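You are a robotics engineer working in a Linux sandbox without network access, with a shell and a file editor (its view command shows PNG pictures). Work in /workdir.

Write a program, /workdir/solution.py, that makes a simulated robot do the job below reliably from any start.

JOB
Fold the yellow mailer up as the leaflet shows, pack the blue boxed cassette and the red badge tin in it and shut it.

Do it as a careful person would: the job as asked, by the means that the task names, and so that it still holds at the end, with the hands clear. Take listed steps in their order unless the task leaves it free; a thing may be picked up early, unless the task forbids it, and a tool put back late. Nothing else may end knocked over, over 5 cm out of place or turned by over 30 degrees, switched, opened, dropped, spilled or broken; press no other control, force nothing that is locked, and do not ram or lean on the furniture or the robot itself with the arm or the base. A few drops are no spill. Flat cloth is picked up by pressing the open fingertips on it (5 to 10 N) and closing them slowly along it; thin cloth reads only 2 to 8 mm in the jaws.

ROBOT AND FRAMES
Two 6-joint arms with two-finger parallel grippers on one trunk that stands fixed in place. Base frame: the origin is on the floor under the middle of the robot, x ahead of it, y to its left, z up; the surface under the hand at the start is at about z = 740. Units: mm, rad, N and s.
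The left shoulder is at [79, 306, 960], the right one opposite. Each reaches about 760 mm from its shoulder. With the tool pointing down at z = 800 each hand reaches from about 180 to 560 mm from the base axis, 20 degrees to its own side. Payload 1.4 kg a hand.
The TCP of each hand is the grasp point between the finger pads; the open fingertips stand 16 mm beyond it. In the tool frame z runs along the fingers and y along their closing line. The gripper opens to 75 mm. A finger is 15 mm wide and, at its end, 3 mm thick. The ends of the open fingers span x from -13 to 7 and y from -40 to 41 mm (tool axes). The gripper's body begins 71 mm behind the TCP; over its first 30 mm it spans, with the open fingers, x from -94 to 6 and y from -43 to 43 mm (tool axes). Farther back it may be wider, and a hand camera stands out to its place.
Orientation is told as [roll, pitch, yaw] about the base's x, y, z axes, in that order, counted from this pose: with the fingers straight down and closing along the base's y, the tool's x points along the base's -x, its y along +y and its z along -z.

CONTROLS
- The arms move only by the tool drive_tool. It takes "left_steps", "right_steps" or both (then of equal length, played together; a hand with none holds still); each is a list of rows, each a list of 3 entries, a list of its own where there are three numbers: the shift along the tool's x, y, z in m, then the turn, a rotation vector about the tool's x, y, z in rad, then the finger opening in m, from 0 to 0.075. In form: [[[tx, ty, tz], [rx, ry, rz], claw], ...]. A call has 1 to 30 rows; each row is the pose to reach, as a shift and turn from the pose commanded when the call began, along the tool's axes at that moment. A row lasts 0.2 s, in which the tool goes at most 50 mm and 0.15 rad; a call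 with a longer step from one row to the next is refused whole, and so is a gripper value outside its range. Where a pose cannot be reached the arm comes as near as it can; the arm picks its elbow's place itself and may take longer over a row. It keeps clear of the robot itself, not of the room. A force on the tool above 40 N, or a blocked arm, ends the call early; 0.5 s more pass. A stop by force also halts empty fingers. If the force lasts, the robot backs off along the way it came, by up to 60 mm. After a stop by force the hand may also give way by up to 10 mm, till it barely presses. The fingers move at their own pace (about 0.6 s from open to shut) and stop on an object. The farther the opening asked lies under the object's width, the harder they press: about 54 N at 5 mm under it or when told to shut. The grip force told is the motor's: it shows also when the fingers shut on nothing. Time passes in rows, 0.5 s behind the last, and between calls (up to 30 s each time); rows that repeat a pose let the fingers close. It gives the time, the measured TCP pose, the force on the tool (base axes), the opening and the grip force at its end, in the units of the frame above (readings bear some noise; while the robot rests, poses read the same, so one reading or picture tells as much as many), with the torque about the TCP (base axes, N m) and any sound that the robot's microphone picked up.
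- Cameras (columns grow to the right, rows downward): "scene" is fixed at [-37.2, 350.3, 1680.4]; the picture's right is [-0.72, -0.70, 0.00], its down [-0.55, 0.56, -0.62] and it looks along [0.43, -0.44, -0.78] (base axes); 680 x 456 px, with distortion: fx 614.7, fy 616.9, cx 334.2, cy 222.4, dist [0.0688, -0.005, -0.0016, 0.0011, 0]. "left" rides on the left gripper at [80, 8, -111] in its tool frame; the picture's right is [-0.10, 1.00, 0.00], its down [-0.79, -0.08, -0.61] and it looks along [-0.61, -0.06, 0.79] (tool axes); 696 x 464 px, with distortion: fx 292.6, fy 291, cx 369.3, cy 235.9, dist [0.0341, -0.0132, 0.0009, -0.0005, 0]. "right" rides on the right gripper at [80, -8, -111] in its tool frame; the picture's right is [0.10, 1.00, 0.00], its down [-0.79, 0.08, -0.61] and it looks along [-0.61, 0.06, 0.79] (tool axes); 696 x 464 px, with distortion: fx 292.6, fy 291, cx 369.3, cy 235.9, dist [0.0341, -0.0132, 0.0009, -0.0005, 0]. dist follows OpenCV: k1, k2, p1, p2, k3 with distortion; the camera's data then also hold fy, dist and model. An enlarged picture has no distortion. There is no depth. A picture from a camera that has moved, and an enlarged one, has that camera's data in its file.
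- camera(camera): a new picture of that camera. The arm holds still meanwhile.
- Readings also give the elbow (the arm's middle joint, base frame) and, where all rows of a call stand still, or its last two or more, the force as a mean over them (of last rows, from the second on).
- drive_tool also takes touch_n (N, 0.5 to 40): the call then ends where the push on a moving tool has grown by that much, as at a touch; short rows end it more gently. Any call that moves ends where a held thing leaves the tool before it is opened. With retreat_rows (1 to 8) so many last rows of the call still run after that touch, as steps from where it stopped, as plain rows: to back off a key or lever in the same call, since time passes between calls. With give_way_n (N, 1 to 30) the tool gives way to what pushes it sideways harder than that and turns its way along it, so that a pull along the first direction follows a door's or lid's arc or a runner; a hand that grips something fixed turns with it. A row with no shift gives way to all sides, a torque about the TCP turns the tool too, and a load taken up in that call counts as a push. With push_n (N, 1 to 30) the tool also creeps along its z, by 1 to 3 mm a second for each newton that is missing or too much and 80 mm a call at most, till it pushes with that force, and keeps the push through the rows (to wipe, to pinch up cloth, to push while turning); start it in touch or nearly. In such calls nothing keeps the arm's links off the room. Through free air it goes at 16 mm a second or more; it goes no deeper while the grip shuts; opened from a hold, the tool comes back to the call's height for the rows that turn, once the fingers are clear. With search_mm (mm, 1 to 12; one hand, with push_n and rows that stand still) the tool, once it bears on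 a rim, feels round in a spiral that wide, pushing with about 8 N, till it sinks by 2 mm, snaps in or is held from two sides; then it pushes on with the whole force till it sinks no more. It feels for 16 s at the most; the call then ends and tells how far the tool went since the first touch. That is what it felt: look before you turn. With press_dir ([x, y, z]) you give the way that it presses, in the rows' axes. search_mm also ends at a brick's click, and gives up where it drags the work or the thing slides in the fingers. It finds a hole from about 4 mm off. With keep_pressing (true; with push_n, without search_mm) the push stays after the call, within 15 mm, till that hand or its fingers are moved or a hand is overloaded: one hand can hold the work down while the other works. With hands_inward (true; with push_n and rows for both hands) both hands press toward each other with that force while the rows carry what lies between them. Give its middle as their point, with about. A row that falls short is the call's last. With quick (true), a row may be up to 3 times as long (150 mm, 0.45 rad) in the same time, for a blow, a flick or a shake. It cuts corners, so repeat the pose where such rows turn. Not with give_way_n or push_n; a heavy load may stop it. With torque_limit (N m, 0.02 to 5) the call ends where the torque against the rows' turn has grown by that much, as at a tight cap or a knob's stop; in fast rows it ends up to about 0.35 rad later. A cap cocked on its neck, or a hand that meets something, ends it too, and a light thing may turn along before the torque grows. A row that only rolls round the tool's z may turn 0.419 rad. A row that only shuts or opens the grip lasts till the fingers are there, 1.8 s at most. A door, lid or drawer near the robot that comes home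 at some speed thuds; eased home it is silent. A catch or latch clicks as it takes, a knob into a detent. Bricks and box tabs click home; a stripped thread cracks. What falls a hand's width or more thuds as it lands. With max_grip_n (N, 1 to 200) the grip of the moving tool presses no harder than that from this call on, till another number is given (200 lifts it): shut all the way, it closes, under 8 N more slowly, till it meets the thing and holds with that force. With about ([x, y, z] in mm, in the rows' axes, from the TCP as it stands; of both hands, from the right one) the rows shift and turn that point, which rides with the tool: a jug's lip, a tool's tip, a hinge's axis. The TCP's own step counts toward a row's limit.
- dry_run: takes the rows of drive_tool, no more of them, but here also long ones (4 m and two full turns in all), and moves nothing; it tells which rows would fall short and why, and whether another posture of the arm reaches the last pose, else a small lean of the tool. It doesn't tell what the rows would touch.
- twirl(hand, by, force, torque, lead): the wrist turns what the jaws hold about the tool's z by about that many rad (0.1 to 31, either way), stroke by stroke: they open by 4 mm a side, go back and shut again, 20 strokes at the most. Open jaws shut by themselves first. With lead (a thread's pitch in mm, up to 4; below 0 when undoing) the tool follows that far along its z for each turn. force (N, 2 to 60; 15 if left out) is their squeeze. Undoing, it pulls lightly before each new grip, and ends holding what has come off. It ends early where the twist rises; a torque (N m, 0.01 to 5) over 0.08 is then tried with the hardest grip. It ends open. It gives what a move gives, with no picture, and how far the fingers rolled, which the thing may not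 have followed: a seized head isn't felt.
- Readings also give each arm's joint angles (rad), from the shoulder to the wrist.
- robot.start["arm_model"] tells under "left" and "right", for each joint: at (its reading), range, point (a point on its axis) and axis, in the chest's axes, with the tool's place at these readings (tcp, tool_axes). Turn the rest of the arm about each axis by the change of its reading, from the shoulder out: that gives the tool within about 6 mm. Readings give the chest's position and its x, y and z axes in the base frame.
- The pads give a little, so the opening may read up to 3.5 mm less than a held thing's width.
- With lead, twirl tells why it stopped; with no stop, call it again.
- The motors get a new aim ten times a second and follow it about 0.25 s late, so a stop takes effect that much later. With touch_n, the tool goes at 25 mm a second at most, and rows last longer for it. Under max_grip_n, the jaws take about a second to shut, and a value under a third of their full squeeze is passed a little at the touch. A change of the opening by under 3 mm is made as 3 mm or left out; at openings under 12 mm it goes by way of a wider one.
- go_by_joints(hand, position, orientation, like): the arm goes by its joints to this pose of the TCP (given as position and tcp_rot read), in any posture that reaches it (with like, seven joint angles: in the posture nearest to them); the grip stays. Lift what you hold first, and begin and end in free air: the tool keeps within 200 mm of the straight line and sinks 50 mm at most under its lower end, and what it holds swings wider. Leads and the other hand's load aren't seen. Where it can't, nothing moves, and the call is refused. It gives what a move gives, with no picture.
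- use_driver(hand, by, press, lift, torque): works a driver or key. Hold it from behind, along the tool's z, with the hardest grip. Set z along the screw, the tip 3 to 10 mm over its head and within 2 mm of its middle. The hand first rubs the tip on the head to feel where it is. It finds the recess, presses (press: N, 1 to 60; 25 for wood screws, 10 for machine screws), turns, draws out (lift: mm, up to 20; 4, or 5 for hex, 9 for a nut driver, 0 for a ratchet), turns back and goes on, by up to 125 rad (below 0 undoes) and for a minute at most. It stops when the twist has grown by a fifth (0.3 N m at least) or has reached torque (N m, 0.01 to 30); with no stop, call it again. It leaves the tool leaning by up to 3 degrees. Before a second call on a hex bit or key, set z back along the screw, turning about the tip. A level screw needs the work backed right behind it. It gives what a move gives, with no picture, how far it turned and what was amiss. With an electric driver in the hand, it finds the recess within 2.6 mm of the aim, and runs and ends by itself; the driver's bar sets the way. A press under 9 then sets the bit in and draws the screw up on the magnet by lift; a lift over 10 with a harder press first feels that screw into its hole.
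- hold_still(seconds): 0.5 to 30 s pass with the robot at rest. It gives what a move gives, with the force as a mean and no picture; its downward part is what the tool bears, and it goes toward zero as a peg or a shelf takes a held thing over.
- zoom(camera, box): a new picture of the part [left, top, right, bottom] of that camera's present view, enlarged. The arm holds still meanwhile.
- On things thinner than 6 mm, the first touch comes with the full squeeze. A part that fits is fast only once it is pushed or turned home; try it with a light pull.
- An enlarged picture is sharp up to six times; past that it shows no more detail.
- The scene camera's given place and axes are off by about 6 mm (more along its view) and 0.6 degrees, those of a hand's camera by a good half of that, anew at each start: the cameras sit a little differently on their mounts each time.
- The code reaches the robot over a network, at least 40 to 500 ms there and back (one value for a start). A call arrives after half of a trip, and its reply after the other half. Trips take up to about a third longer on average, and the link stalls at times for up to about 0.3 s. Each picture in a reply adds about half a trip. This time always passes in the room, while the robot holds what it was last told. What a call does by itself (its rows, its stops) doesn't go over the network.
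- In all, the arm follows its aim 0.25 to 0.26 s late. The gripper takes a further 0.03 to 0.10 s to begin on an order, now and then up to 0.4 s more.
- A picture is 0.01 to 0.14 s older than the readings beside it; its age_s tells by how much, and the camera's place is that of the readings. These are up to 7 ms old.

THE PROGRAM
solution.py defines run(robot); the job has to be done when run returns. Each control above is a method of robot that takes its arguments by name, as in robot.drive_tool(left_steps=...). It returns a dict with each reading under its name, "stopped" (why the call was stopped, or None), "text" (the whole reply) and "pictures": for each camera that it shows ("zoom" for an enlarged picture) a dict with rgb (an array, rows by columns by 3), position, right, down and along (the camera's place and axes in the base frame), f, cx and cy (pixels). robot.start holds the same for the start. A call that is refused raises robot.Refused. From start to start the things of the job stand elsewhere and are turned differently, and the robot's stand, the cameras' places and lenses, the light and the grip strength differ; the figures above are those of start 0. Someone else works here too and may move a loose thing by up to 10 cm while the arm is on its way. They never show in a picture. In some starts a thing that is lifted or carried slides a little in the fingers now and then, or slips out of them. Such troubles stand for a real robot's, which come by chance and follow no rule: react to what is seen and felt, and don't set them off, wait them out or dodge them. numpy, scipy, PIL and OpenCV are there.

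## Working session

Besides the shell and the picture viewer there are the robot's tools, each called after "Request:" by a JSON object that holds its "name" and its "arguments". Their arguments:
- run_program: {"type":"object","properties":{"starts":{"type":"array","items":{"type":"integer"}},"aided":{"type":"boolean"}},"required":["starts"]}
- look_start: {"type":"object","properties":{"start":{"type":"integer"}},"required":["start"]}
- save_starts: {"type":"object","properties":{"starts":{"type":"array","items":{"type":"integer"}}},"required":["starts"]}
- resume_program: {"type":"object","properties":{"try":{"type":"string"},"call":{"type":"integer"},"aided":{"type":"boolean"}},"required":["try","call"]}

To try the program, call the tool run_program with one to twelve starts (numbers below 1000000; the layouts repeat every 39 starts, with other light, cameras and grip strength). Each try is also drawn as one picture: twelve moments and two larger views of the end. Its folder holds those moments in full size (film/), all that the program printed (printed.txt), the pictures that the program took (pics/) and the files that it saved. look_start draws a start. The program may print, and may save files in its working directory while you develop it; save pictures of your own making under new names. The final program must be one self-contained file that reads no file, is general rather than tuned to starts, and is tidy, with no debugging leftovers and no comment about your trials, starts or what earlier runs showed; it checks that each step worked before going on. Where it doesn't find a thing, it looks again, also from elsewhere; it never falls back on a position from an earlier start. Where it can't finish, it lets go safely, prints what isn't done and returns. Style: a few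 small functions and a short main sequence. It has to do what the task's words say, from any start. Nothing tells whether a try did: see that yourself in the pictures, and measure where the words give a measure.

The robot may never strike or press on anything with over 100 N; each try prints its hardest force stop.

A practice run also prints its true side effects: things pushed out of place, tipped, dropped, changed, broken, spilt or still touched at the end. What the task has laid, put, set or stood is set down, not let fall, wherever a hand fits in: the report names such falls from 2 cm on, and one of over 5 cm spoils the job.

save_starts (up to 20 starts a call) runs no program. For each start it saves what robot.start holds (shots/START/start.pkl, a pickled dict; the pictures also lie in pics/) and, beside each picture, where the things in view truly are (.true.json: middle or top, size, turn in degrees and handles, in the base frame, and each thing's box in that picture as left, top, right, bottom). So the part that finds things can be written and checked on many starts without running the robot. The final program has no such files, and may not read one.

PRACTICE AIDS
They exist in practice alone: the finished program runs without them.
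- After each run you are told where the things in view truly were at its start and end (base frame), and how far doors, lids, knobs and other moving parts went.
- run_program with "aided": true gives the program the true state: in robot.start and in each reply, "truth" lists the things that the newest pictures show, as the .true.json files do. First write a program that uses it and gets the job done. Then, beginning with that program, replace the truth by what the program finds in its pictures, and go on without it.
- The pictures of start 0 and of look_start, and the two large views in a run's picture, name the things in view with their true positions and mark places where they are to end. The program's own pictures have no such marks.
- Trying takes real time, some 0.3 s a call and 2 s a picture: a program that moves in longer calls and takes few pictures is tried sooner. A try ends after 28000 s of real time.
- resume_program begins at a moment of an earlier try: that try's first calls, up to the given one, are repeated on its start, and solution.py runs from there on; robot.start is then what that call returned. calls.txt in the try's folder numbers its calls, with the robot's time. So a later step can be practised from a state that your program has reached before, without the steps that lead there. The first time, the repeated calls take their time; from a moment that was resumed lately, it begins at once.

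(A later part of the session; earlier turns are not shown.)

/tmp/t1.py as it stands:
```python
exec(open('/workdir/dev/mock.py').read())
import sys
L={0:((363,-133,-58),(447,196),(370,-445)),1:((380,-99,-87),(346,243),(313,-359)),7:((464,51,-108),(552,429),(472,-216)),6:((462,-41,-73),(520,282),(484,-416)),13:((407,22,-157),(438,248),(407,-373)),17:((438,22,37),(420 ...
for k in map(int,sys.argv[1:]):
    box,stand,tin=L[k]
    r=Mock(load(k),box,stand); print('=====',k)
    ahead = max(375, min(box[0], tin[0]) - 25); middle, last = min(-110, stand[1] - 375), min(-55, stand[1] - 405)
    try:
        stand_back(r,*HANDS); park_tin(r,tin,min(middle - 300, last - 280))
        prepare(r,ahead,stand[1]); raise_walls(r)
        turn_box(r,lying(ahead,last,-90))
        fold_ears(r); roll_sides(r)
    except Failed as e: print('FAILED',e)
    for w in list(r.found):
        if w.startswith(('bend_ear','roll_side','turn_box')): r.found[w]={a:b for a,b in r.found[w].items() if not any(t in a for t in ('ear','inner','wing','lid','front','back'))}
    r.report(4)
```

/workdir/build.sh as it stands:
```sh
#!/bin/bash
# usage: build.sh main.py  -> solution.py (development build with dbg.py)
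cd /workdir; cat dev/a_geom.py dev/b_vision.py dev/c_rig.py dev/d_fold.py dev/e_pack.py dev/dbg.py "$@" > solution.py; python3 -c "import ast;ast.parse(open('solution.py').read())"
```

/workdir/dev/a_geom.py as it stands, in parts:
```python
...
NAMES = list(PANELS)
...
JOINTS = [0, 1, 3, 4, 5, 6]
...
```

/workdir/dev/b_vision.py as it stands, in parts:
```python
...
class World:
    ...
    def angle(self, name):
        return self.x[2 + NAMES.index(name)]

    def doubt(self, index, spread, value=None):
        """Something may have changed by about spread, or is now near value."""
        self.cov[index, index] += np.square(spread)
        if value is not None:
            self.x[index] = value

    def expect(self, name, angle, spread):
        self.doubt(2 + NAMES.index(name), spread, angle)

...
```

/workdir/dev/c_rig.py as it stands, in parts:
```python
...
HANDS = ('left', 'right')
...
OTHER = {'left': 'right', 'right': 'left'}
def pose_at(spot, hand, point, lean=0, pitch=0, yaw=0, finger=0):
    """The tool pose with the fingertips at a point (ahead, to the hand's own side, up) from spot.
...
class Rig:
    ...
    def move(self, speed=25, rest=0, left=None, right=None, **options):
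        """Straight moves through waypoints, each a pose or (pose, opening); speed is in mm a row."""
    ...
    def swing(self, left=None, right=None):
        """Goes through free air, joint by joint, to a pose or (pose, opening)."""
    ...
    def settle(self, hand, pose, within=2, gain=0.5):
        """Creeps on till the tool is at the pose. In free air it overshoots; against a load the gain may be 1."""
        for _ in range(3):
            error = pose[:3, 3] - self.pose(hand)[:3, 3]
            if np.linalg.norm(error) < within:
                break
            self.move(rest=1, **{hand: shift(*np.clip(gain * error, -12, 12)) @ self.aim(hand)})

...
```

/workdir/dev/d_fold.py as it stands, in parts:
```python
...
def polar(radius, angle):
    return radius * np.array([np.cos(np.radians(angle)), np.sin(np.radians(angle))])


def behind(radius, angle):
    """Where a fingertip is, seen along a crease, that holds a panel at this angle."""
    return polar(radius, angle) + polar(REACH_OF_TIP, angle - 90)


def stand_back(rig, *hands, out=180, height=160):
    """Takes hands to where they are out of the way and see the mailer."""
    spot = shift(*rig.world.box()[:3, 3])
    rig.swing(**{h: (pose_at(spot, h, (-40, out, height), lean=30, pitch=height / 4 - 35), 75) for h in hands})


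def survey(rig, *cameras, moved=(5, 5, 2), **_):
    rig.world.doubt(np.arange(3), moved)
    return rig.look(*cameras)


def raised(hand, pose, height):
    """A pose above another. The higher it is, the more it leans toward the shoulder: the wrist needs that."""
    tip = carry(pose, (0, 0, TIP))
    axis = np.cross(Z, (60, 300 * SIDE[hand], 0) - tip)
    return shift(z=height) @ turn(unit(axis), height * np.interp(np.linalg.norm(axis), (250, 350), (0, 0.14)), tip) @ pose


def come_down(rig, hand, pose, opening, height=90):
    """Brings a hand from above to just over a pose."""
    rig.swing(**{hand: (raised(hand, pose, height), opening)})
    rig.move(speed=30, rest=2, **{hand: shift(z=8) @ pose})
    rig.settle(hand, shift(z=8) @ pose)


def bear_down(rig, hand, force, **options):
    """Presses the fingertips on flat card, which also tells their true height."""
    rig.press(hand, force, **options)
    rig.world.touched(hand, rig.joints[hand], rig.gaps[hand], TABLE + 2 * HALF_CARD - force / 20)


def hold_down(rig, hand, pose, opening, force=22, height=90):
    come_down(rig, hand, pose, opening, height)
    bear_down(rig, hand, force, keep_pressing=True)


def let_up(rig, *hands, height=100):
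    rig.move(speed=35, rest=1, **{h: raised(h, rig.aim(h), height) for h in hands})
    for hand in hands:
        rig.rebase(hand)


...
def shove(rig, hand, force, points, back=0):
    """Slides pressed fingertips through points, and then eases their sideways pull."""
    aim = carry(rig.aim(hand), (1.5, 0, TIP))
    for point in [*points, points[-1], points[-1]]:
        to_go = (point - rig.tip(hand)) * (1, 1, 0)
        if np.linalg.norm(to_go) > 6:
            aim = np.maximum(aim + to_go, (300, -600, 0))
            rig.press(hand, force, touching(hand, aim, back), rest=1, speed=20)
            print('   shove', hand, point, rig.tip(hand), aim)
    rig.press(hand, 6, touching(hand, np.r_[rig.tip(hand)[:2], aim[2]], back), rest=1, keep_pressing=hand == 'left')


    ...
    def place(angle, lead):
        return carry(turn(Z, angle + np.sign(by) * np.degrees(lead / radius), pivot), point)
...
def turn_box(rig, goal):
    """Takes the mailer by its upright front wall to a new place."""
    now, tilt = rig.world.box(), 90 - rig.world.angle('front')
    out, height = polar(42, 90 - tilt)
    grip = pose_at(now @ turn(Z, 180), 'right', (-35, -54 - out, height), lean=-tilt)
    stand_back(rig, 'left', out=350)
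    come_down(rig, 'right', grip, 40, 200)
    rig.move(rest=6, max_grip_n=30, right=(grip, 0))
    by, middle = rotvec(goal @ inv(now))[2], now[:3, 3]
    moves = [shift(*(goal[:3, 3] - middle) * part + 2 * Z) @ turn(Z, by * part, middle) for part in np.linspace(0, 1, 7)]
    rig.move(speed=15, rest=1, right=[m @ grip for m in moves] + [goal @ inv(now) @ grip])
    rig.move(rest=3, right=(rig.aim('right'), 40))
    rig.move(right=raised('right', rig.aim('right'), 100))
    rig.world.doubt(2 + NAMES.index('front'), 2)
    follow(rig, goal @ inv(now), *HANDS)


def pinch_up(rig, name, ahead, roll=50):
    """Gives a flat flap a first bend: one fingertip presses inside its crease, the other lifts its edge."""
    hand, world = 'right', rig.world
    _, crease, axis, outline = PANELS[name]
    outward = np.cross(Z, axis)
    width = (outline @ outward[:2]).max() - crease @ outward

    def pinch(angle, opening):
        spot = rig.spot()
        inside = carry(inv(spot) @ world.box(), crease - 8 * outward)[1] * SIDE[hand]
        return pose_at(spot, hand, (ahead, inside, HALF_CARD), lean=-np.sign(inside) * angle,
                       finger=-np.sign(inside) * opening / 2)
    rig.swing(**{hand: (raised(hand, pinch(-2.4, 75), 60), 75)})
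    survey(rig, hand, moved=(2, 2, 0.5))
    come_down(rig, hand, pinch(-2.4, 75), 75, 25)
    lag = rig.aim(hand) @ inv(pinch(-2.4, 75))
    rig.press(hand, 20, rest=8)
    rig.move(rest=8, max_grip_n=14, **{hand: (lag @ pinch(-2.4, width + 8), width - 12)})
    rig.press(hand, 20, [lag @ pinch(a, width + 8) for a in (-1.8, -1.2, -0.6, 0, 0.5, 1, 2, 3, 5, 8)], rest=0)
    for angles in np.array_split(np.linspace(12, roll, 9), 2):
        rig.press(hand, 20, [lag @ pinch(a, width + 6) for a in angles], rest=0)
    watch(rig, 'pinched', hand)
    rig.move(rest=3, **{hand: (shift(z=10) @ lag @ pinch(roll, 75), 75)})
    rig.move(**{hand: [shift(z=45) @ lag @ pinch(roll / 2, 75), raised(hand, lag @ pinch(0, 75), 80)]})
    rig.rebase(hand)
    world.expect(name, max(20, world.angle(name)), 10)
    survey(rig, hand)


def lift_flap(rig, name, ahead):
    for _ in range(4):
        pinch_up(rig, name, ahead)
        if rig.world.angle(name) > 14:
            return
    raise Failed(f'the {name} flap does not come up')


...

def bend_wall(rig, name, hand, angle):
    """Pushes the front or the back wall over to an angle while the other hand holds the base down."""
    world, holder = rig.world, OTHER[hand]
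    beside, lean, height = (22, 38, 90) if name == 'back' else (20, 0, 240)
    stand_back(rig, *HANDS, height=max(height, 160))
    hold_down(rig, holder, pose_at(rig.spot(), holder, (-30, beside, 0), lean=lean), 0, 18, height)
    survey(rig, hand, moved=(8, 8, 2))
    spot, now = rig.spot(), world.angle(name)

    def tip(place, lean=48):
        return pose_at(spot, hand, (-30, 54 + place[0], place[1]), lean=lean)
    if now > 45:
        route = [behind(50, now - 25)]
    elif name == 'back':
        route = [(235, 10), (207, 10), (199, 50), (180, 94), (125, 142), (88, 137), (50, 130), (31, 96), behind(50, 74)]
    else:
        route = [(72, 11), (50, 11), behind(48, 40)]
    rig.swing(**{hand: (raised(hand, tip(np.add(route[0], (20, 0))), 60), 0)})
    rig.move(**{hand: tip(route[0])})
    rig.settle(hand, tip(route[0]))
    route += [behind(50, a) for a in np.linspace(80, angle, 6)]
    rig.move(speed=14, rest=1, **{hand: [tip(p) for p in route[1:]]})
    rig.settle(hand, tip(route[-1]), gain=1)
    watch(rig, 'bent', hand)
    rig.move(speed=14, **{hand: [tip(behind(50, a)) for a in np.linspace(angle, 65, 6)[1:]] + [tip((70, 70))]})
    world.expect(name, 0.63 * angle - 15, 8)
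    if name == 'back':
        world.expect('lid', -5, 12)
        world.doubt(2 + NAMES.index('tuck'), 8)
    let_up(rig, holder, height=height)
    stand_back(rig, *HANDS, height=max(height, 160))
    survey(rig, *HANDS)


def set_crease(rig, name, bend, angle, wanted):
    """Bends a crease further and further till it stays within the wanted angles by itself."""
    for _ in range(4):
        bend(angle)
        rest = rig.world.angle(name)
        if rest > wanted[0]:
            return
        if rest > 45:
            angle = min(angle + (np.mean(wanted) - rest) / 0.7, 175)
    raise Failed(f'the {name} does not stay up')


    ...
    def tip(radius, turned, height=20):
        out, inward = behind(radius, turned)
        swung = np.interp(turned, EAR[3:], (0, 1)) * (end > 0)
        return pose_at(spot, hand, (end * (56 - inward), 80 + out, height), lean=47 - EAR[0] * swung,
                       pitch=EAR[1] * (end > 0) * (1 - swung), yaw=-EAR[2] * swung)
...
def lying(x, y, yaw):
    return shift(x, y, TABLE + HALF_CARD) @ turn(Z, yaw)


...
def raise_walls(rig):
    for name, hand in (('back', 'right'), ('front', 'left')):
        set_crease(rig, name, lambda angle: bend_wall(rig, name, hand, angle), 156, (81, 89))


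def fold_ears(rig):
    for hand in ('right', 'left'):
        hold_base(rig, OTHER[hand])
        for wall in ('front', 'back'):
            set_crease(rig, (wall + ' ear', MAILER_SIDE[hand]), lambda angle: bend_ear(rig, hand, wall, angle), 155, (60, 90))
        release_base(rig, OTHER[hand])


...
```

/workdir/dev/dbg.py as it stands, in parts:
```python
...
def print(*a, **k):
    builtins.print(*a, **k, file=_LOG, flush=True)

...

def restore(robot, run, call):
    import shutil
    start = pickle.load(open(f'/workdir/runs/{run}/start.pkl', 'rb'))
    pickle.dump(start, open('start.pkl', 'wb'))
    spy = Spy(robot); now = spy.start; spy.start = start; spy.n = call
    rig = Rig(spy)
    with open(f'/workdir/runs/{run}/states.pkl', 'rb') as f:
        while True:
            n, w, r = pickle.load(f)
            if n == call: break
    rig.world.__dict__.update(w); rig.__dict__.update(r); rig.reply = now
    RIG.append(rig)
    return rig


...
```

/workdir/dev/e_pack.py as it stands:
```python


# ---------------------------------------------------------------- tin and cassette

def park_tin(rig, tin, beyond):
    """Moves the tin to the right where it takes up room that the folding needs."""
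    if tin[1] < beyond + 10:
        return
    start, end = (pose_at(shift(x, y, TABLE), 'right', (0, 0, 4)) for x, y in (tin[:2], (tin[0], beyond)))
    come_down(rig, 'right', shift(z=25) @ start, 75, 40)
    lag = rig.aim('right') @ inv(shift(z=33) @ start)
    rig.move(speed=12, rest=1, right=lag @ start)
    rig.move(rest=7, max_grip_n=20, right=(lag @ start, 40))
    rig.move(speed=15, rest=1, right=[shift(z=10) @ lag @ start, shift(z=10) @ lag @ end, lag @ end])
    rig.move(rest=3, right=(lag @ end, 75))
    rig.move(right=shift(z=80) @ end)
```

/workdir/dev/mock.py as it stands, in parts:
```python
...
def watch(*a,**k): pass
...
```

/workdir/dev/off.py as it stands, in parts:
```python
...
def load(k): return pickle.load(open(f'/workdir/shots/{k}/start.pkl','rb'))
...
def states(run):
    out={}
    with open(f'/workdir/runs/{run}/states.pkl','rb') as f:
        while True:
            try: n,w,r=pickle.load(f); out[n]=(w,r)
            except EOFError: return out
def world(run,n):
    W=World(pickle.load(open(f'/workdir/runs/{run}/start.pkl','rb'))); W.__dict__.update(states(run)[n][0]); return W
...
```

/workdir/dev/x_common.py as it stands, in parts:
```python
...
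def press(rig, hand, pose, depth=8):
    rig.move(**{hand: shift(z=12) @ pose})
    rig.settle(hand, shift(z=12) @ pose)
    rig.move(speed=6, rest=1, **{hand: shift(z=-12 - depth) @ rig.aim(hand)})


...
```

View /workdir/runs/027_start1/film.png

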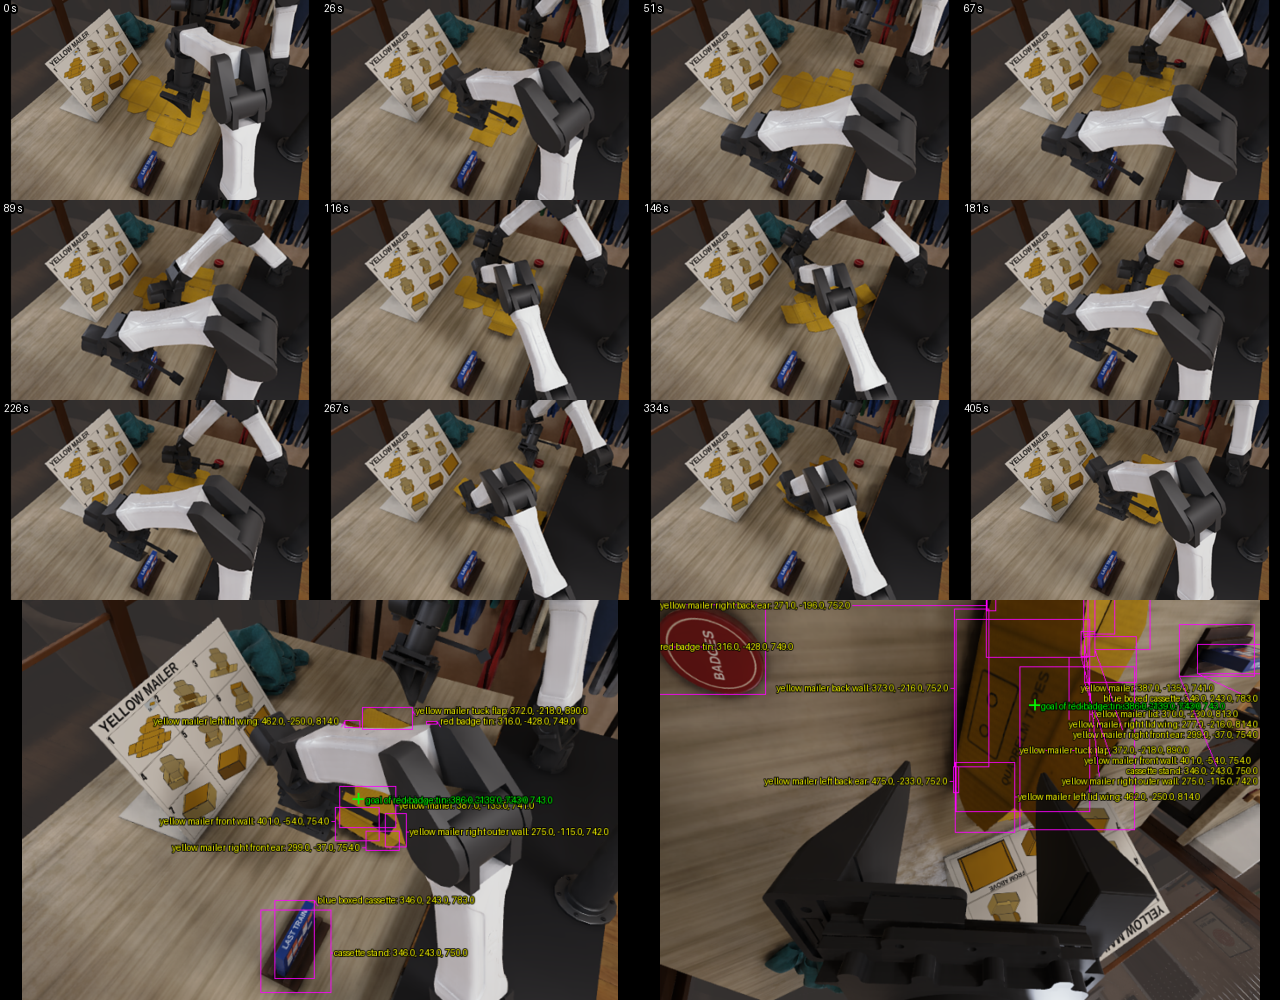

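```bash
cd /workdir; for s in 0 6; do echo == $s; grep -v '^   shove' runs/027_start$s/log.txt | grep 'pinched\|^turn\|box' | sed -e 's/found \[[0-9 ]*\]//' -e 's/tilt 0.*//' -e 's/\[(\[.*//' | cut -c1-150 | head -42; done
```

```text
== 0
[30] fit4 r  box [ 343.3 -222.3  -58.4] err [ 3.3 -1.3 -0.4] 
[36] fit5 r  box [ 334.2 -220.6  -58.5] err [ 0.2 -2.6 -0.5] 
[41] fit6 r  box [ 337.4 -216.8  -58.4] err [-0.6 -1.8 -0.4] 
turn -31.554676274351905 at [198.   53.   -1.4]
[53] fit7 r  box [ 319.5 -200.2  -87.3] err [ 4.5 -5.2 -0.3] 
[58] fit8 r  box [ 325.2 -189.8  -86.9] err [ 0.2 -0.8  0.1] 
[63] fit9 r  box [ 323.  -188.8  -86.7] err [-1.  -1.8  0.3] 
[71] pinched r tips [  -1. -188.   47.   -5. -155.    4.] aim-pose [3. 7. 9.] F [-0.  2. 12.] gap 54.0 innerR=54 
[75] fit10 r  box [ 322.9 -191.1  -85.6] err [ 1.9 -3.1 -0.6] 
[77] fit11 r  box [ 322.4 -188.8  -85.4] err [ 1.4 -0.8 -0.4] 
[86] pinched r tips [ -3. 156.   4.  -2. 188.  48.] aim-pose [ 2. -9.  8.] F [ 1. -4. 16.] gap 54.5 innerL=56 
[90] fit12 r  box [ 319.7 -184.   -86.1] err [-0.3  2.  -0.1] 
turn -62.57683584345105 at [103.5 115.6  -1.4]
[109] fit13 r  box [ 312.4 -141.7 -131.4] err [ 5.4 -2.7 -1.4] 
[114] fit14 r  box [ 335.3 -162.2 -130.8] err [ 1.3 -2.2 -0.8] 
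turn -49.1553326501723 at [-72.  247.4  -1.4]
[129] fit15 r  box [ 359.6 -147.  -162.5] err [ 7.6 -4.  -0.5] 
turn -17.467223518203937 at [-72.1 247.5  -1.4]
[141] fit16 r  box [ 377.1 -142.8  179.9] err [ 7.1 -4.8 -1.1] 
[146] fit17 r  box [ 369.3 -138.   180.7] err [ 0.3 -4.  -0.3] 
[155] pinched r tips [-37.  56.   4. -36.  87.  43.] aim-pose [ 1. -4. 11.] F [-0. -3. 10.] gap 50.2 front=4 innerR=22 
[159] fit18 r  box [ 367.1 -125.7  180.4] err [-0.9 -1.7 -0.6] 
[161] fit19 r  box [ 368.6 -124.   180.6] err [ 0.6 -0.  -0.4] 
[171] pinched r tips [-38.  58.   3. -36.  88.  42.] aim-pose [ 2. -6. 11.] F [ 1. -4. 13.] gap 49.1 front=5 innerR=22 
[175] fit20 r  box [ 366.3 -114.2  180.6] err [-0.7 -2.2 -0.4] 
[177] fit21 r  box [ 367.2 -112.5  180.9] err [ 0.2 -0.5 -0.1] 
[185] pinched r tips [-38.  57.   4. -37.  90.  48.] aim-pose [ 3. -6.  9.] F [ 1. -6. 16.] gap 56.2 front=58 innerR=22 
[189] fit22 r  box [ 367.9 -112.1  180. ] err [ 0.9 -2.1 -1. ] 
[191] fit23 r  box [ 369.4 -111.6  179.9] err [ 2.4 -1.6 -1.1] 
[199] pinched r tips [ -10. -250.   37.  -13. -223.    3.] aim-pose [ 1.  5. 13.] F [-2.  2. 12.] gap 42.9 front=26 tuck=6 
[203] fit24 r  box [ 367.3 -123.1  180.1] err [ 0.3 -3.1 -0.9] 
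[205] fit25 r  box [ 367.8 -124.1  180. ] err [ 0.8 -4.1 -1. ] 
[214] pinched r tips [ -10. -254.   43.  -13. -223.    2.] aim-pose [ 3.  7. 10.] F [-1.  2. 13.] gap 51.0 front=26 tuck=61 
[218] fit26 r  box [ 372.2 -123.7  178.4] err [-0.8 -2.7 -0.6] 
[225] fit27 r  box [ 371.9 -137.6  177. ] err [-1.1 -2.6 -1. ] 
[240] fit29 lr found 0 box [ 371.9 -137.6  177. ] err [-2.1  5.4 -1. ] 
[246] fit30 r  box [ 371.9 -158.9  175.5] err [-1.1 -0.9 -0.5] 
[263] fit32 lr found 0 box [ 371.9 -158.9  175.5] err [ 0.9 -1.9 -0.5] 
[269] fit33 r  box [ 368.3 -172.9  173.7] err [-1.7 -1.9 -1.3] 
[286] fit35 lr found 0 box [ 368.3 -172.9  173.7] err [ 0.3 -1.9 -0.3] 
[294] fit36 r  box [ 365.1 -185.7  172.3] err [-1.9 -1.7 -0.7] 
[311] fit38 lr found 0 box [ 365.1 -185.7  172.3] err [ 0.1 -2.7 -0.7] 
== 6
[24] fit4 r  box [ 410.1 -132.   -72.6] err [ 1.1 -2.  -0.6] 
turn -17.433230653892927 at [198.1  53.4  -1.4]
[36] fit5 r  box [ 404.4 -131.9  -87.1] err [ 4.4 -3.9 -0.1] 
[42] fit6 r  box [ 395.9 -118.9  -87.3] err [ 0.9 -0.9 -0.3] 
[47] fit7 r  box [ 395.2 -118.6  -87.6] err [ 2.2 -2.6 -0.6] 
[55] pinched r tips [   1. -190.   46.   -4. -157.    4.] aim-pose [ 2.  9. 10.] F [-2.  2. 14.] gap 54.0 innerR=54 
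[59] fit8 r  box [ 389.7 -124.5  -84.9] err [ 3.7 -2.5 -0.9] 
[61] fit9 r  box [ 387.3 -122.7  -85. ] err [ 1.3 -0.7 -1. ] 
[69] pinched r tips [ -3. 157.   3.  -2. 184.  41.] aim-pose [ 2. -7. 12.] F [ 2. -5. 15.] gap 47.0 topL=-4 innerL=7 
[73] fit10 r  box [ 387.9 -118.4  -85.1] err [ 0.9  0.6 -1.1] 
[75] fit11 r  box [ 387.4 -117.2  -84.8] err [ 0.4  1.8 -0.8] 
[84] pinched r tips [ -1. 155.   4.  -0. 186.  47.] aim-pose [ 1. -7.  8.] F [ 1. -4. 15.] gap 53.6 innerL=66 
[88] fit12 r  box [ 385.9 -112.9  -86.1] err [ 1.9  1.1 -1.1] 
turn -83.46345202045354 at [102.7 116.2  -1.4]
[110] fit13 r  box [ 393.7  -48.3 -154.4] err [ 3.7 -2.3 -0.4] 
[115] fit14 r  box [ 419.5  -82.3 -153.3] err [ 1.5 -3.3 -0.3] 
turn -26.73988217990759 at [-72.  247.5  -1.4]
[128] fit15 r  box [445.9 -79.7 181.9] err [ 5.9 -4.7 -1.1] 
[133] fit16 r  box [442.3 -76.9 181.9] err [ 3.3 -3.9 -1.1] 
[143] pinched r tips [-37.  58.   3. -35.  87.  43.] aim-pose [ 1. -6. 10.] F [-0. -5. 14.] gap 50.0 front=13 innerR=22 
[147] fit17 r  box [440.8 -68.5 182.1] err [ 1.8 -1.5 -0.9] 
[149] fit18 r  box [441.6 -67.3 182.2] err [ 2.6 -0.3 -0.8] 
[158] pinched r tips [-35.  60.   7. -35.  90.  49.] aim-pose [-1. -8.  6.] F [ 1. -5. 12.] gap 51.1 front=70 innerR=22 
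[162] fit19 r  box [441.  -64.4 181. ] err [ 2.  -1.4 -1. ] 
[164] fit20 r  box [439.9 -65.5 181.2] err [ 0.9 -2.5 -0.8] 
[172] pinched r tips [  -9. -253.   38.  -13. -226.    3.] aim-pose [ 1.  8. 13.] F [-4.  2. 14.] gap 44.8 tuck=14 
[176] fit21 r  box [444.8 -74.2 178.3] err [-0.2 -3.2 -0.7] 
[183] fit22 r  box [445.4 -85.1 176.9] err [ 0.4 -4.1 -1.1] 
[198] fit24 lr found 0 box [445.4 -85.1 176.9] err [ 1.4 -4.1 -1.1] 
[205] fit25 r  box [442.3 -96.3 175.6] err [-0.7 -4.3 -1.4] 
[220] fit27 lr found 0 box [442.3 -96.3 175.6] err [ 0.3 -5.3 -1.4] 
[226] fit28 r  box [ 440.3 -105.2  175.3] err [-0.7 -3.2 -0.7] 
[241] fit30 lr found 0 box [ 440.3 -105.2  175.3] err [ 1.3 -3.2 -0.7] 
[247] fit31 r  box [ 437.6 -116.3  174.1] err [-1.4 -3.3 -0.9] 
[262] fit33 lr found 0 box [ 437.6 -116.3  174.1] err [ 1.6 -4.3 -0.9] 
```

```bash
cd /workdir; cat > /tmp/p.py <<'EOF'
s = open('dev/d_fold.py').read()
s = s.replace("route = [(235, 10), (207, 10), (199, 50), (180, 94), (125, 142), (88, 137), (50, 130), (31, 96), behind(50, 74)]",
 "route = [(235, 9), (205, 9), (198, 45), (170, 45), (130, 35), (90, 28), behind(50, 40), behind(50, 60)]")
s = s.replace("def tip(place, lean=48):", "def tip(place, lean=50):")
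s = s.replace("""    for angles in np.array_split(np.linspace(12, roll, 9), 2):
        rig.press(hand, 20, [lag @ pinch(a, width + 6) for a in angles], rest=0)
""", """    rig.press(hand, 20, [lag @ pinch(a, width + 6) for a in np.linspace(14, roll, 7)], rest=0)
""")
s = s.replace("if rig.world.angle(name) > 14:", "if rig.world.angle(name) > 18:")
s = s.replace("            print('   shove', hand, point, rig.tip(hand), aim)\n", "")
open('dev/d_fold.py', 'w').write(s)
s = open('dev/dbg.py').read()
s = s.replace('''def restore(robot, run, call):
''', '''def states_of(run):
    out = {}
    with open(f'/workdir/runs/{run}/states.pkl', 'rb') as f:
        while True:
            try: n, w, r = pickle.load(f)
            except EOFError: return out
            out[n] = w, r


def resumed(robot, *cands):
    q = np.concatenate([np.degrees(robot.start[h + '_joint angles'])[JOINTS] for h in HANDS])
    def d(c):
        j = states_of(c[0])[c[1]][1]['joints']
        return abs(np.concatenate([j[h] for h in HANDS]) - q).sum()
    c = min(cands, key=d)
    print('resumed', c, d(c))
    return restore(robot, *c[:2]), c


def restore(robot, run, call):
''')
open('dev/dbg.py', 'w').write(s)
EOF
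python3 /tmp/p.py
cat > dev/x5.py <<'EOF'


def run(robot):
    rig, c = resumed(robot, ('027_start1', 161, 375, -162), ('027_start0', 218, 375, -209)); W = rig.world
    try:
        raise_walls(rig)
        turn_box(rig, lying(c[2], c[3], -90))
    except Failed as e:
        print('FAILED', e)
    rig.robot.hold_still(seconds=0.5)
EOF
./build.sh dev/x_common.py dev/x5.py; sed -n 160,163p runs/027_start1/calls.txt | cut -c1-150
```

```text
160 253.7 s go_by_joints
161 253.9 s camera
162 256.1 s drive_tool
163 257.8 s drive_tool
```

Request:
{"name": "resume_program", "arguments": {"try": "027_start1", "call": 161, "aided": true}}

```text
start 1: the program ran to its end; ended at 377 s after 73 calls; force stops 1, the hardest at 40 N; side effects: none; picture: runs/028_start1/film.png
truly, at the start (base frame, mm): yellow mailer middle [380.0, -99.0, 741.0], turned -87.0 degrees; blue boxed cassette middle [346.0, 243.0, 783.0], turned -89.0 degrees; yellow mailer inside top [384.0, -98.0, 743.0], turned -87.0 degrees; red badge tin middle [313.0, -359.0, 749.0], turned 164.0 degrees; yellow mailer left front ear middle [290.0, 0.0, 741.0], turned to -0.0 degrees (shut 90.0, open 0.0); yellow mailer left wall top middle [371.0, 49.0, 741.0], turned to 0.0 degrees (shut 90.0, open 0.0); yellow mailer left inner wall middle [369.0, 82.0, 741.0], turned to 0.0 degrees (shut 90.0, open 0.0); yellow mailer left outer wall middle [373.0, 15.0, 741.0], turned to -0.0 degrees (shut 90.0, open 0.0); yellow mailer right front ear middle [303.0, -207.0, 741.0], turned to -0.0 degrees (shut 90.0, open 0.0); yellow mailer right outer wall middle [387.0, -213.0, 741.0], turned to -0.0 degrees (shut 90.0, open 0.0); yellow mailer right wall top middle [389.0, -246.0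, 741.0], turned to 0.0 degrees (shut 90.0, open 0.0); yellow mailer front wall middle [296.0, -104.0, 741.0], turned to 0.0 degrees (shut 90.0, open 0.0); yellow mailer right inner wall middle [391.0, -280.0, 741.0], turned to 0.0 degrees (shut 90.0, open 0.0); yellow mailer left back ear middle [456.0, 10.0, 741.0], turned to 0.0 degrees (shut 90.0, open 0.0); yellow mailer right back ear middle [469.0, -197.0, 741.0], turned to 0.0 degrees (shut 90.0, open 0.0); cassette stand middle [346.0, 243.0, 750.0], turned -89.0 degrees
truly, at the end (base frame, mm): yellow mailer middle [386.0, -173.0, 742.0], turned -92.0 degrees; blue boxed cassette middle [346.0, 243.0, 783.0], turned -89.0 degrees; yellow mailer inside top [390.0, -173.0, 743.0], turned -92.0 degrees; red badge tin middle [313.0, -442.0, 749.0], turned 163.0 degrees; yellow mailer left inner wall middle [394.0, 6.0, 754.0], turned to 23.4 degrees (shut 90.0, open 0.0); yellow mailer right inner wall middle [379.0, -351.0, 753.0], turned to 22.9 degrees (shut 90.0, open 0.0); yellow mailer right lid wing middle [469.0, -271.0, 850.0], turned to 1.1 degrees (shut 90.0, open 0.0); yellow mailer left front ear middle [327.0, -67.0, 770.0], turned to -14.1 degrees (shut 90.0, open 0.0); yellow mailer right front ear middle [318.0, -273.0, 769.0], turned to -14.1 degrees (shut 90.0, open 0.0); yellow mailer left lid wing middle [477.0, -82.0, 851.0], turned to 0.1 degrees (shut 90.0, open 0.0); yellow mailer right wall top middle [380.0, -320.0, 742.0], turned to -0.5 degrees (shut 90.0, open 0.0); yellow mailer left wall top middle [393.0, -25.0, 742.0], turned to -0.5 degrees (shut 90.0, open 0.0); yellow mailer right outer wall middle [381.0, -286.0, 742.0], turned to 0.1 degrees (shut 90.0, open 0.0); yellow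 mailer left outer wall middle [391.0, -59.0, 742.0], turned to 0.5 degrees (shut 90.0, open 0.0); yellow mailer right back ear middle [452.0, -277.0, 767.0], turned to -22.9 degrees (shut 90.0, open 0.0); yellow mailer left back ear middle [461.0, -74.0, 767.0], turned to -24.5 degrees (shut 90.0, open 0.0)
truly, parts that move: yellow mailer left front ear turns from 90 (shut) to 0 (open) degrees: -0 at the start, -34.6 to -0 on the way, -14.1 at the end; yellow mailer left wall top turns from 90 (shut) to 0 (open) degrees: 0 at the start, -0.5 to 5.6 on the way, -0.5 at the end; yellow mailer left inner wall turns from 90 (shut) to 0 (open) degrees: 0 at the start, 0 to 54.8 on the way, 23.4 at the end; yellow mailer left outer wall turns from 90 (shut) to 0 (open) degrees: -0 at the start, -0.1 to 0.5 on the way, 0.5 at the end; yellow mailer right front ear turns from 90 (shut) to 0 (open) degrees: -0 at the start, -34.6 to -0 on the way, -14.1 at the end; yellow mailer right outer wall turns from 90 (shut) to 0 (open) degrees: -0 at the start, -0.4 to 0.5 on the way, 0.1 at the end; yellow mailer right wall top turns from 90 (shut) to 0 (open) degrees: 0 at the start, -0.8 to 5 on the way, -0.5 at the end; yellow mailer front wall turns from 90 (shut) to 0 (open) degrees: 0 at the start, 0 to 148.8 on the way, 81.3 at the end
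```

Request:
{"name": "resume_program", "arguments": {"try": "027_start0", "call": 218, "aided": true}}

```text
start 0: the program ran to its end; ended at 450 s after 68 calls; force stops 1, the hardest at 40 N; side effects: none; picture: runs/029_start0/film.png
truly, at the start (base frame, mm): yellow mailer middle [363.0, -133.0, 741.0], turned -58.0 degrees; blue boxed cassette middle [447.0, 196.0, 783.0], turned -91.0 degrees; yellow mailer inside top [367.0, -130.0, 743.0], turned -58.0 degrees; red badge tin middle [370.0, -445.0, 749.0], turned -152.0 degrees; yellow mailer right front ear middle [347.0, -264.0, 741.0], turned to -0.0 degrees (shut 90.0, open 0.0); yellow mailer right wall top middle [441.0, -258.0, 741.0], turned to 0.0 degrees (shut 90.0, open 0.0); yellow mailer right outer wall middle [423.0, -229.0, 741.0], turned to -0.0 degrees (shut 90.0, open 0.0); yellow mailer right inner wall middle [459.0, -286.0, 741.0], turned to 0.0 degrees (shut 90.0, open 0.0); yellow mailer front wall middle [292.0, -177.0, 741.0], turned to 0.0 degrees (shut 90.0, open 0.0); yellow mailer right back ear middle [489.0, -177.0, 741.0], turned to 0.0 degrees (shut 90.0, open 0.0); cassette stand middle [447.0, 196.0, 750.0], turned -91.0 degrees; yellow mailer left front ear middle [238.0, -88.0, 741.0], turned to -0.0 degrees (shut 90.0, open 0.0); yellow mailer back wall middle [435.0, -88.0, 741.0], turned to -0.0 degrees (shut 90.0, open 0.0); yellow mailer left outer wall middle [303.0, -36.0, 741.0], turned to -0.0 degrees (shut 90.0, open 0.0); yellow mailer right lid wing middle [556.0, -124.0, 741.0], turned to 0.0 degrees (shut 90.0, open 0.0); order slip middle [520.0, 680.0, 880.0], its own corners [[415.0, 754.0, 880.0], [415.0, 606.0, 880.0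], [625.0, 606.0, 880.0], [625.0, 754.0, 880.0]], 99% lying open
truly, at the end (base frame, mm): yellow mailer middle [376.0, 49.0, 741.0], turned 178.0 degrees; blue boxed cassette middle [448.0, 215.0, 783.0], turned -91.0 degrees; yellow mailer inside top [375.0, 45.0, 743.0], turned 178.0 degrees; red badge tin middle [371.0, -484.0, 749.0], turned -153.0 degrees; yellow mailer front wall middle [377.0, 105.0, 772.0], turned to 85.9 degrees (shut 90.0, open 0.0); yellow mailer right front ear middle [276.0, 117.0, 770.0], turned to -23.8 degrees (shut 90.0, open 0.0); yellow mailer tuck flap middle [371.0, -106.0, 867.0], turned to -3.5 degrees (shut 90.0, open 0.0); yellow mailer left front ear middle [479.0, 111.0, 770.0], turned to -23.8 degrees (shut 90.0, open 0.0); yellow mailer right outer wall middle [262.0, 52.0, 742.0], turned to 0.2 degrees (shut 90.0, open 0.0); yellow mailer lid middle [371.0, -81.0, 792.0], turned to 73.1 degrees (shut 90.0, open 0.0); yellow mailer right lid wing middle [277.0, -78.0, 792.0], turned to 1.1 degrees (shut 90.0, open 0.0); yellow mailer right wall top middle [228.0, 53.0, 742.0], turned to -0.4 degrees (shut 90.0, open 0.0); cassette stand middle [447.0, 198.0, 750.0], turned -91.0 degrees; yellow mailer right inner wall middle [197.0, 54.0, 753.0], turned to 22.1 degrees (shut 90.0, open 0.0); yellow mailer back wall middle [373.0, -36.0, 742.0], turned to 0.2 degrees (shut 90.0, open 0.0); yellow mailer right back ear middle [269.0, -31.0, 742.0], turned to 1.0 degrees (shut 90.0, open 0.0)
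truly, parts that move: yellow mailer right front ear turns from 90 (shut) to 0 (open) degrees: -0 at the start, -50.2 to -0 on the way, -23.8 at the end; yellow mailer right wall top turns from 90 (shut) to 0 (open) degrees: 0 at the start, -0.6 to 5.5 on the way, -0.4 at the end; yellow mailer right outer wall turns from 90 (shut) to 0 (open) degrees: -0 at the start, -0.1 to 0.7 on the way, 0.2 at the end; yellow mailer right inner wall turns from 90 (shut) to 0 (open) degrees: 0 at the start, -0.1 to 53.5 on the way, 22.1 at the end; yellow mailer front wall turns from 90 (shut) to 0 (open) degrees: 0 at the start, 0 to 152.3 on the way, 85.9 at the end; yellow mailer right back ear turns from 90 (shut) to 0 (open) degrees: 0 at the start, 0 to 1.4 on the way, 1 at the end; yellow mailer left front ear turns from 90 (shut) to 0 (open) degrees: -0 at the start, -50.2 to 0.1 on the way, -23.8 at the end; yellow mailer back wall turns from 90 (shut) to 0 (open) degrees: -0 at the start, -0.4 to 6.7 on the way, 0.2 at the end
```

```bash
cd /workdir; for r in 028_start1 029_start0; do ls -l --time-style=full-iso runs/$r/start.pkl runs/$r/log.txt | awk '{print $7,$9}'; cat runs/$r/log.txt | cut -c1-250; done
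```

```text
23:49:21.126619923 runs/028_start1/log.txt
23:46:29.959566424 runs/028_start1/start.pkl
resumed ('027_start1', 161, 375, -162) 0.7657710685597818
[168] fit1 r found [146 158] box [379.9 -93.5 177.8] err [-9.1  4.5  0.8] tilt 0 front 24/25 tuck 29/29
   [172] drive_tool: stopped in row 26 (right hand): the force on the tool passed its limit at 40 N (the readings are from after the stop); the commanded pose is now the measured one | 
[176] bent r tips [-30. -20.  23. -30. -20.  23.] aim-pose [3. 2. 1.] F [ 1. -4.  2.] gap 0.0 front=24 back=39 lid=33 tuck=29 [([392.0, -26.0, 742.0], 180.0, 0)]
[182] fit3 lr found 0 box [379.9 -93.5 177.8] err [-13.1 -75.5  -1.2] tilt 3 OVERRIDE front 24/24 back 83/14! lid -5/18! tuck 29/29
[188] fit4 r found [198 254] box [385.5 -23.  179.3] err [-7.5  6.   0.3] tilt 0 front 24/24 back 15/14 lid 16/18 tuck 30/29
   [192] drive_tool: None | the left wrist leant on something, up to 4 N
   [195] drive_tool: None | the left wrist leant on something, up to 4 N
[196] bent r tips [-30.  -7.  25. -30.  -7.  25.] aim-pose [15.  2. -3.] F [-7. -6.  7.] gap 0.0 front=24 back=155 lid=-32 tuck=36 back earR=-60 back earL=-60 [([394.0, -29.0, 741.0], 179.0, 0)]
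   [197] drive_tool: None | the left wrist leant on something, up to 4 N
[202] fit5 lr found [308 506] box [387.9 -21.8 179.6] err [-5.1  6.2  0.6] tilt 0 front 24/24 back 85/86 lid -4/-4 tuck 34/30! back earR -0/-30! back earL -0/-30!
[208] fit6 l found [ 94 131] box [392.4 -32.3 180.5] err [-11.6   6.7   1.5] tilt 0 front 24/24 back 85/75! lid -4/-3 tuck 29/71! back earR -30/-23! back earL -30/-23!
[216] bent l tips [-34.  11.  23. -34.  11.  23.] aim-pose [18. -9. -1.] F [-10.  16.  12.] gap 0.0 front=149 back=75 lid=-3 tuck=71 front earR=-35 back earR=-23 front earL=-35 back earL=-23 [([405.0, -42.0, 741.0], 179.0, 0)]
[222] fit7 lr found [236 400] box [397.5 -50.5 177.3] err [-6.5  2.5  0.3] tilt 0 front 82/84 back 74/75 lid -4/-5 tuck 70/62! front earR 0/-14! back earR -23/-23 front earL 0/-14! back earL -23/-23
[233] fit8 lr found [632 711] box [ 376.9 -167.5  -91.4] err [-9.1  5.5  0.6] tilt 0 front earR -14/-14 back earR -23/-23 innerR 22/23 front earL -14/-14 back earL -23/-24 innerL 24/23
23:59:07.346499250 runs/029_start0/log.txt
23:56:40.875986969 runs/029_start0/start.pkl
resumed ('027_start0', 218, 375, -209) 0.5498197847151207
[225] fit1 r found [131 158] box [ 372.5 -137.1  177.2] err [-0.5 -3.1 -0.8] tilt 0 front 25/26 tuck 29/29
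   [230] drive_tool: stopped in row 14 (right hand): the force on the tool passed its limit at 40 N (the readings are from after the stop); the commanded pose is now the measured one | 
[234] bent r tips [ -24. -157.   24.  -24. -157.   24.] aim-pose [6. 2. 1.] F [ 5. -6. -3.] gap 0.0 front=26 back=6 lid=23 tuck=43 innerR=22 [([374.0, -103.0, 742.0], -180.0, 0)]
[240] fit3 lr found 0 box [ 372.5 -137.1  177.2] err [  -2.5 -114.1   -1.8] tilt 0 OVERRIDE front 25/25 back 83/-0! lid -5/21! tuck 29/29 innerR 22/22
[247] fit4 r found [208 295] box [375.3 -37.4 178.1] err [ 1.3 -1.4 -0.9] tilt 0 front 25/25 lid 19/20 tuck 30/29 innerR 22/22
[255] bent r tips [-34. -10.  27. -34. -10.  27.] aim-pose [24.  1. -9.] F [-11.  -7.   8.] gap 0.0 front=28 lid=134 tuck=-4 innerR=22 wingL=-2 [([377.0, 48.0, 743.0], 179.0, 2)]
[261] fit6 lr found 0 box [375.3 -37.4 178.1] err [ -0.7 -88.4   0.1] tilt 2 OVERRIDE front 25/27 lid -5/74! tuck 30/-4! innerR 22/22
[269] fit8 l found 0 box [375.9  50.9 178. ] err [-0.1 -0.1 -0. ] tilt 0 front 25/34! back 83/0! lid 74/74 innerR 22/22
[277] bent l tips [-30.   7.  25. -30.   7.  25.] aim-pose [14. -2. -3.] F [-8.  7.  9.] gap 0.0 front=152 lid=73 front earR=-50 innerR=22 front earL=-50 [([376.0, 49.0, 741.0], 178.0, 0)]
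[283] fit9 lr found [297 410] box [381.   41.9 176.9] err [ 5.  -7.1 -1.1] tilt 0 front 84/86 lid 71/73 tuck 1/-4! front earR 0/-24! front earL 0/-24!
FAILED the right hand cannot reach [350. 103. 834.]
```

View /workdir/runs/028_start1/film.png

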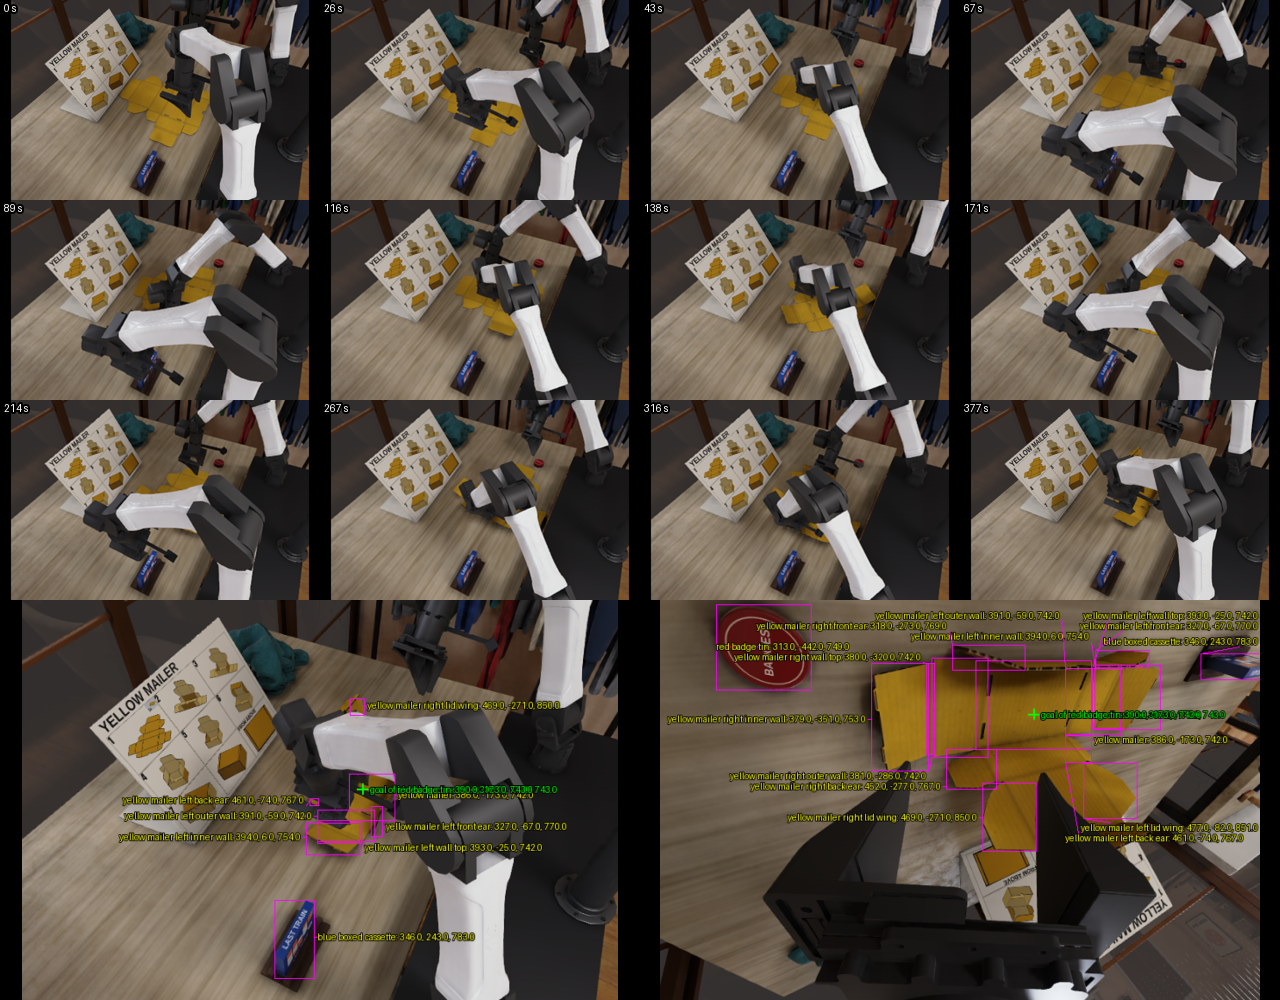

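```bash
cd /workdir; cat > /tmp/p.py <<'EOF'
s = open('dev/d_fold.py').read()
a = s.index('def bend_wall('); b = s.index('def set_crease')
s = s[:a] + '''def bend_wall(rig, name, hand, angle):
    """Pushes the front or the back wall over to an angle while the other hand holds the base down."""
    world, holder = rig.world, OTHER[hand]
    stand_back(rig, *HANDS, height=200)
    if name == 'back':
        hold_down(rig, holder, pose_at(rig.spot(), holder, (-30, 18, 0), lean=25), 0, 18)
    else:
        come_down(rig, holder, pose_at(rig.spot(), holder, (-30, -12, 30)), 0, 200)
        rig.move(rest=1, **{holder: pose_at(rig.spot(), holder, (-30, 15, 8))})
        bear_down(rig, holder, 18, keep_pressing=True)
    survey(rig, hand, moved=(8, 8, 2))
    spot, now = rig.spot(), world.angle(name)

    def tip(place):
        return pose_at(spot, hand, (-30, 54 + place[0], place[1]), lean=50)

    def push(*places, speed=14):
        rig.move(speed=speed, rest=1, **{hand: [tip(p) for p in places]})

    def begin_at(place):
        rig.swing(**{hand: (raised(hand, tip(np.add(place, (20, 0))), 50), 0)})
        rig.move(**{hand: tip(place)})
        rig.settle(hand, tip(place))
    if name == 'front':
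        begin_at((72, 11) if now < 45 else behind(50, now - 25))
        push((50, 11) if now < 45 else behind(50, now), behind(48, max(now, 40)))
    else:
        begin_at((235, 9))
        if now < 20:
            arc = [polar(r, a) for r, a in ((178, 32), (176, 50), (173, 70), (170, 90), (168, 105))]
            push((205, 9), (198, 45), (172, 50), *arc)
            watch(rig, 'swung', hand)
            push(*arc[::-1], (200, 70), (200, 14), speed=30)
            watch(rig, 'let', hand)
        push((100, 14), behind(50, 35), behind(50, 60))
    push(*[behind(50, a) for a in np.linspace(80, angle, 6)])
    rig.settle(hand, tip(behind(50, angle)), gain=1)
    watch(rig, 'bent', hand)
    push(*[behind(50, a) for a in np.linspace(angle, 65, 6)[1:]], (90, 50), speed=20)
    world.expect(name, 0.63 * angle - 10, 6)
    for side in (1, -1):
        world.expect((name + ' ear', side), -15, 12)
    if name == 'back':
        world.expect('lid', -12, 10)
        world.doubt(2 + NAMES.index('tuck'), 8)
    else:
        rig.move(**{holder: pose_at(spot, holder, (-30, -12, 40))})
    let_up(rig, holder, height=190)
    stand_back(rig, *HANDS, height=200)
    survey(rig, *HANDS)


''' + s[b:]
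s = s.replace("angle), 156, (81, 89))", "angle), 150, (80, 88))")
s = s.replace("rig.move(rest=6, max_grip_n=30, right=(grip, 0))", "rig.move(rest=6, max_grip_n=30, right=(grip, 0))")
open('dev/d_fold.py', 'w').write(s)
EOF
python3 /tmp/p.py
cat > dev/x5.py <<'EOF'


def run(robot):
    rig, c = resumed(robot, ('027_start1', 161, 375, -162), ('027_start0', 218, 375, -209)); W = rig.world
    try:
        raise_walls(rig)
        turn_box(rig, lying(c[2], c[3], -90))
        fold_ears(rig)
    except Failed as e:
        print('FAILED', e)
    rig.robot.hold_still(seconds=0.5)
EOF
./build.sh dev/x_common.py dev/x5.py;  python3 /tmp/t1.py 1 0 6 2>&1 | grep -v '^turn ' | cut -c1-200
```

```text
===== 1
turn_box:157 r:stalk/tuck=4 r:wrist/tuck=8
turn_box:158 r:wrist/tuck=8
turn_box:159 r:finger/tuck=11 r:body/tuck=20 r:wrist/tuck=8
time 423.20000000000005 pics 25
===== 0
begin_at:222<bend_wall:229 r:J5=-5
begin_at:223<bend_wall:229 r:J5=-7
turn_box:157 r:stalk/tuck=5 r:wrist/tuck=6
turn_box:158 r:wrist/tuck=6
turn_box:159 r:finger/tuck=10 r:body/tuck=20 r:wrist/tuck=6
release_base:278<fold_ears:369 r:J7=-5
roll_side:320<roll_sides:375 l:body/cassette=-8
release_base:278<roll_sides:376 r:J7=-5
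time 438.6 pics 26
===== 6
stand_back:21 r:J5=-6
come_down:39<pinch_up:178 r:J5=-5
pinch_up:180<lift_flap:194 r:J5=-5
turn_box:157 r:stalk/tuck=8
turn_box:158 r:stalk/tuck=8
turn_box:159 r:finger/tuck=11 r:body/tuck=14
roll_side:320<roll_sides:375 l:body/cassette=-9
time 422.8 pics 26
```

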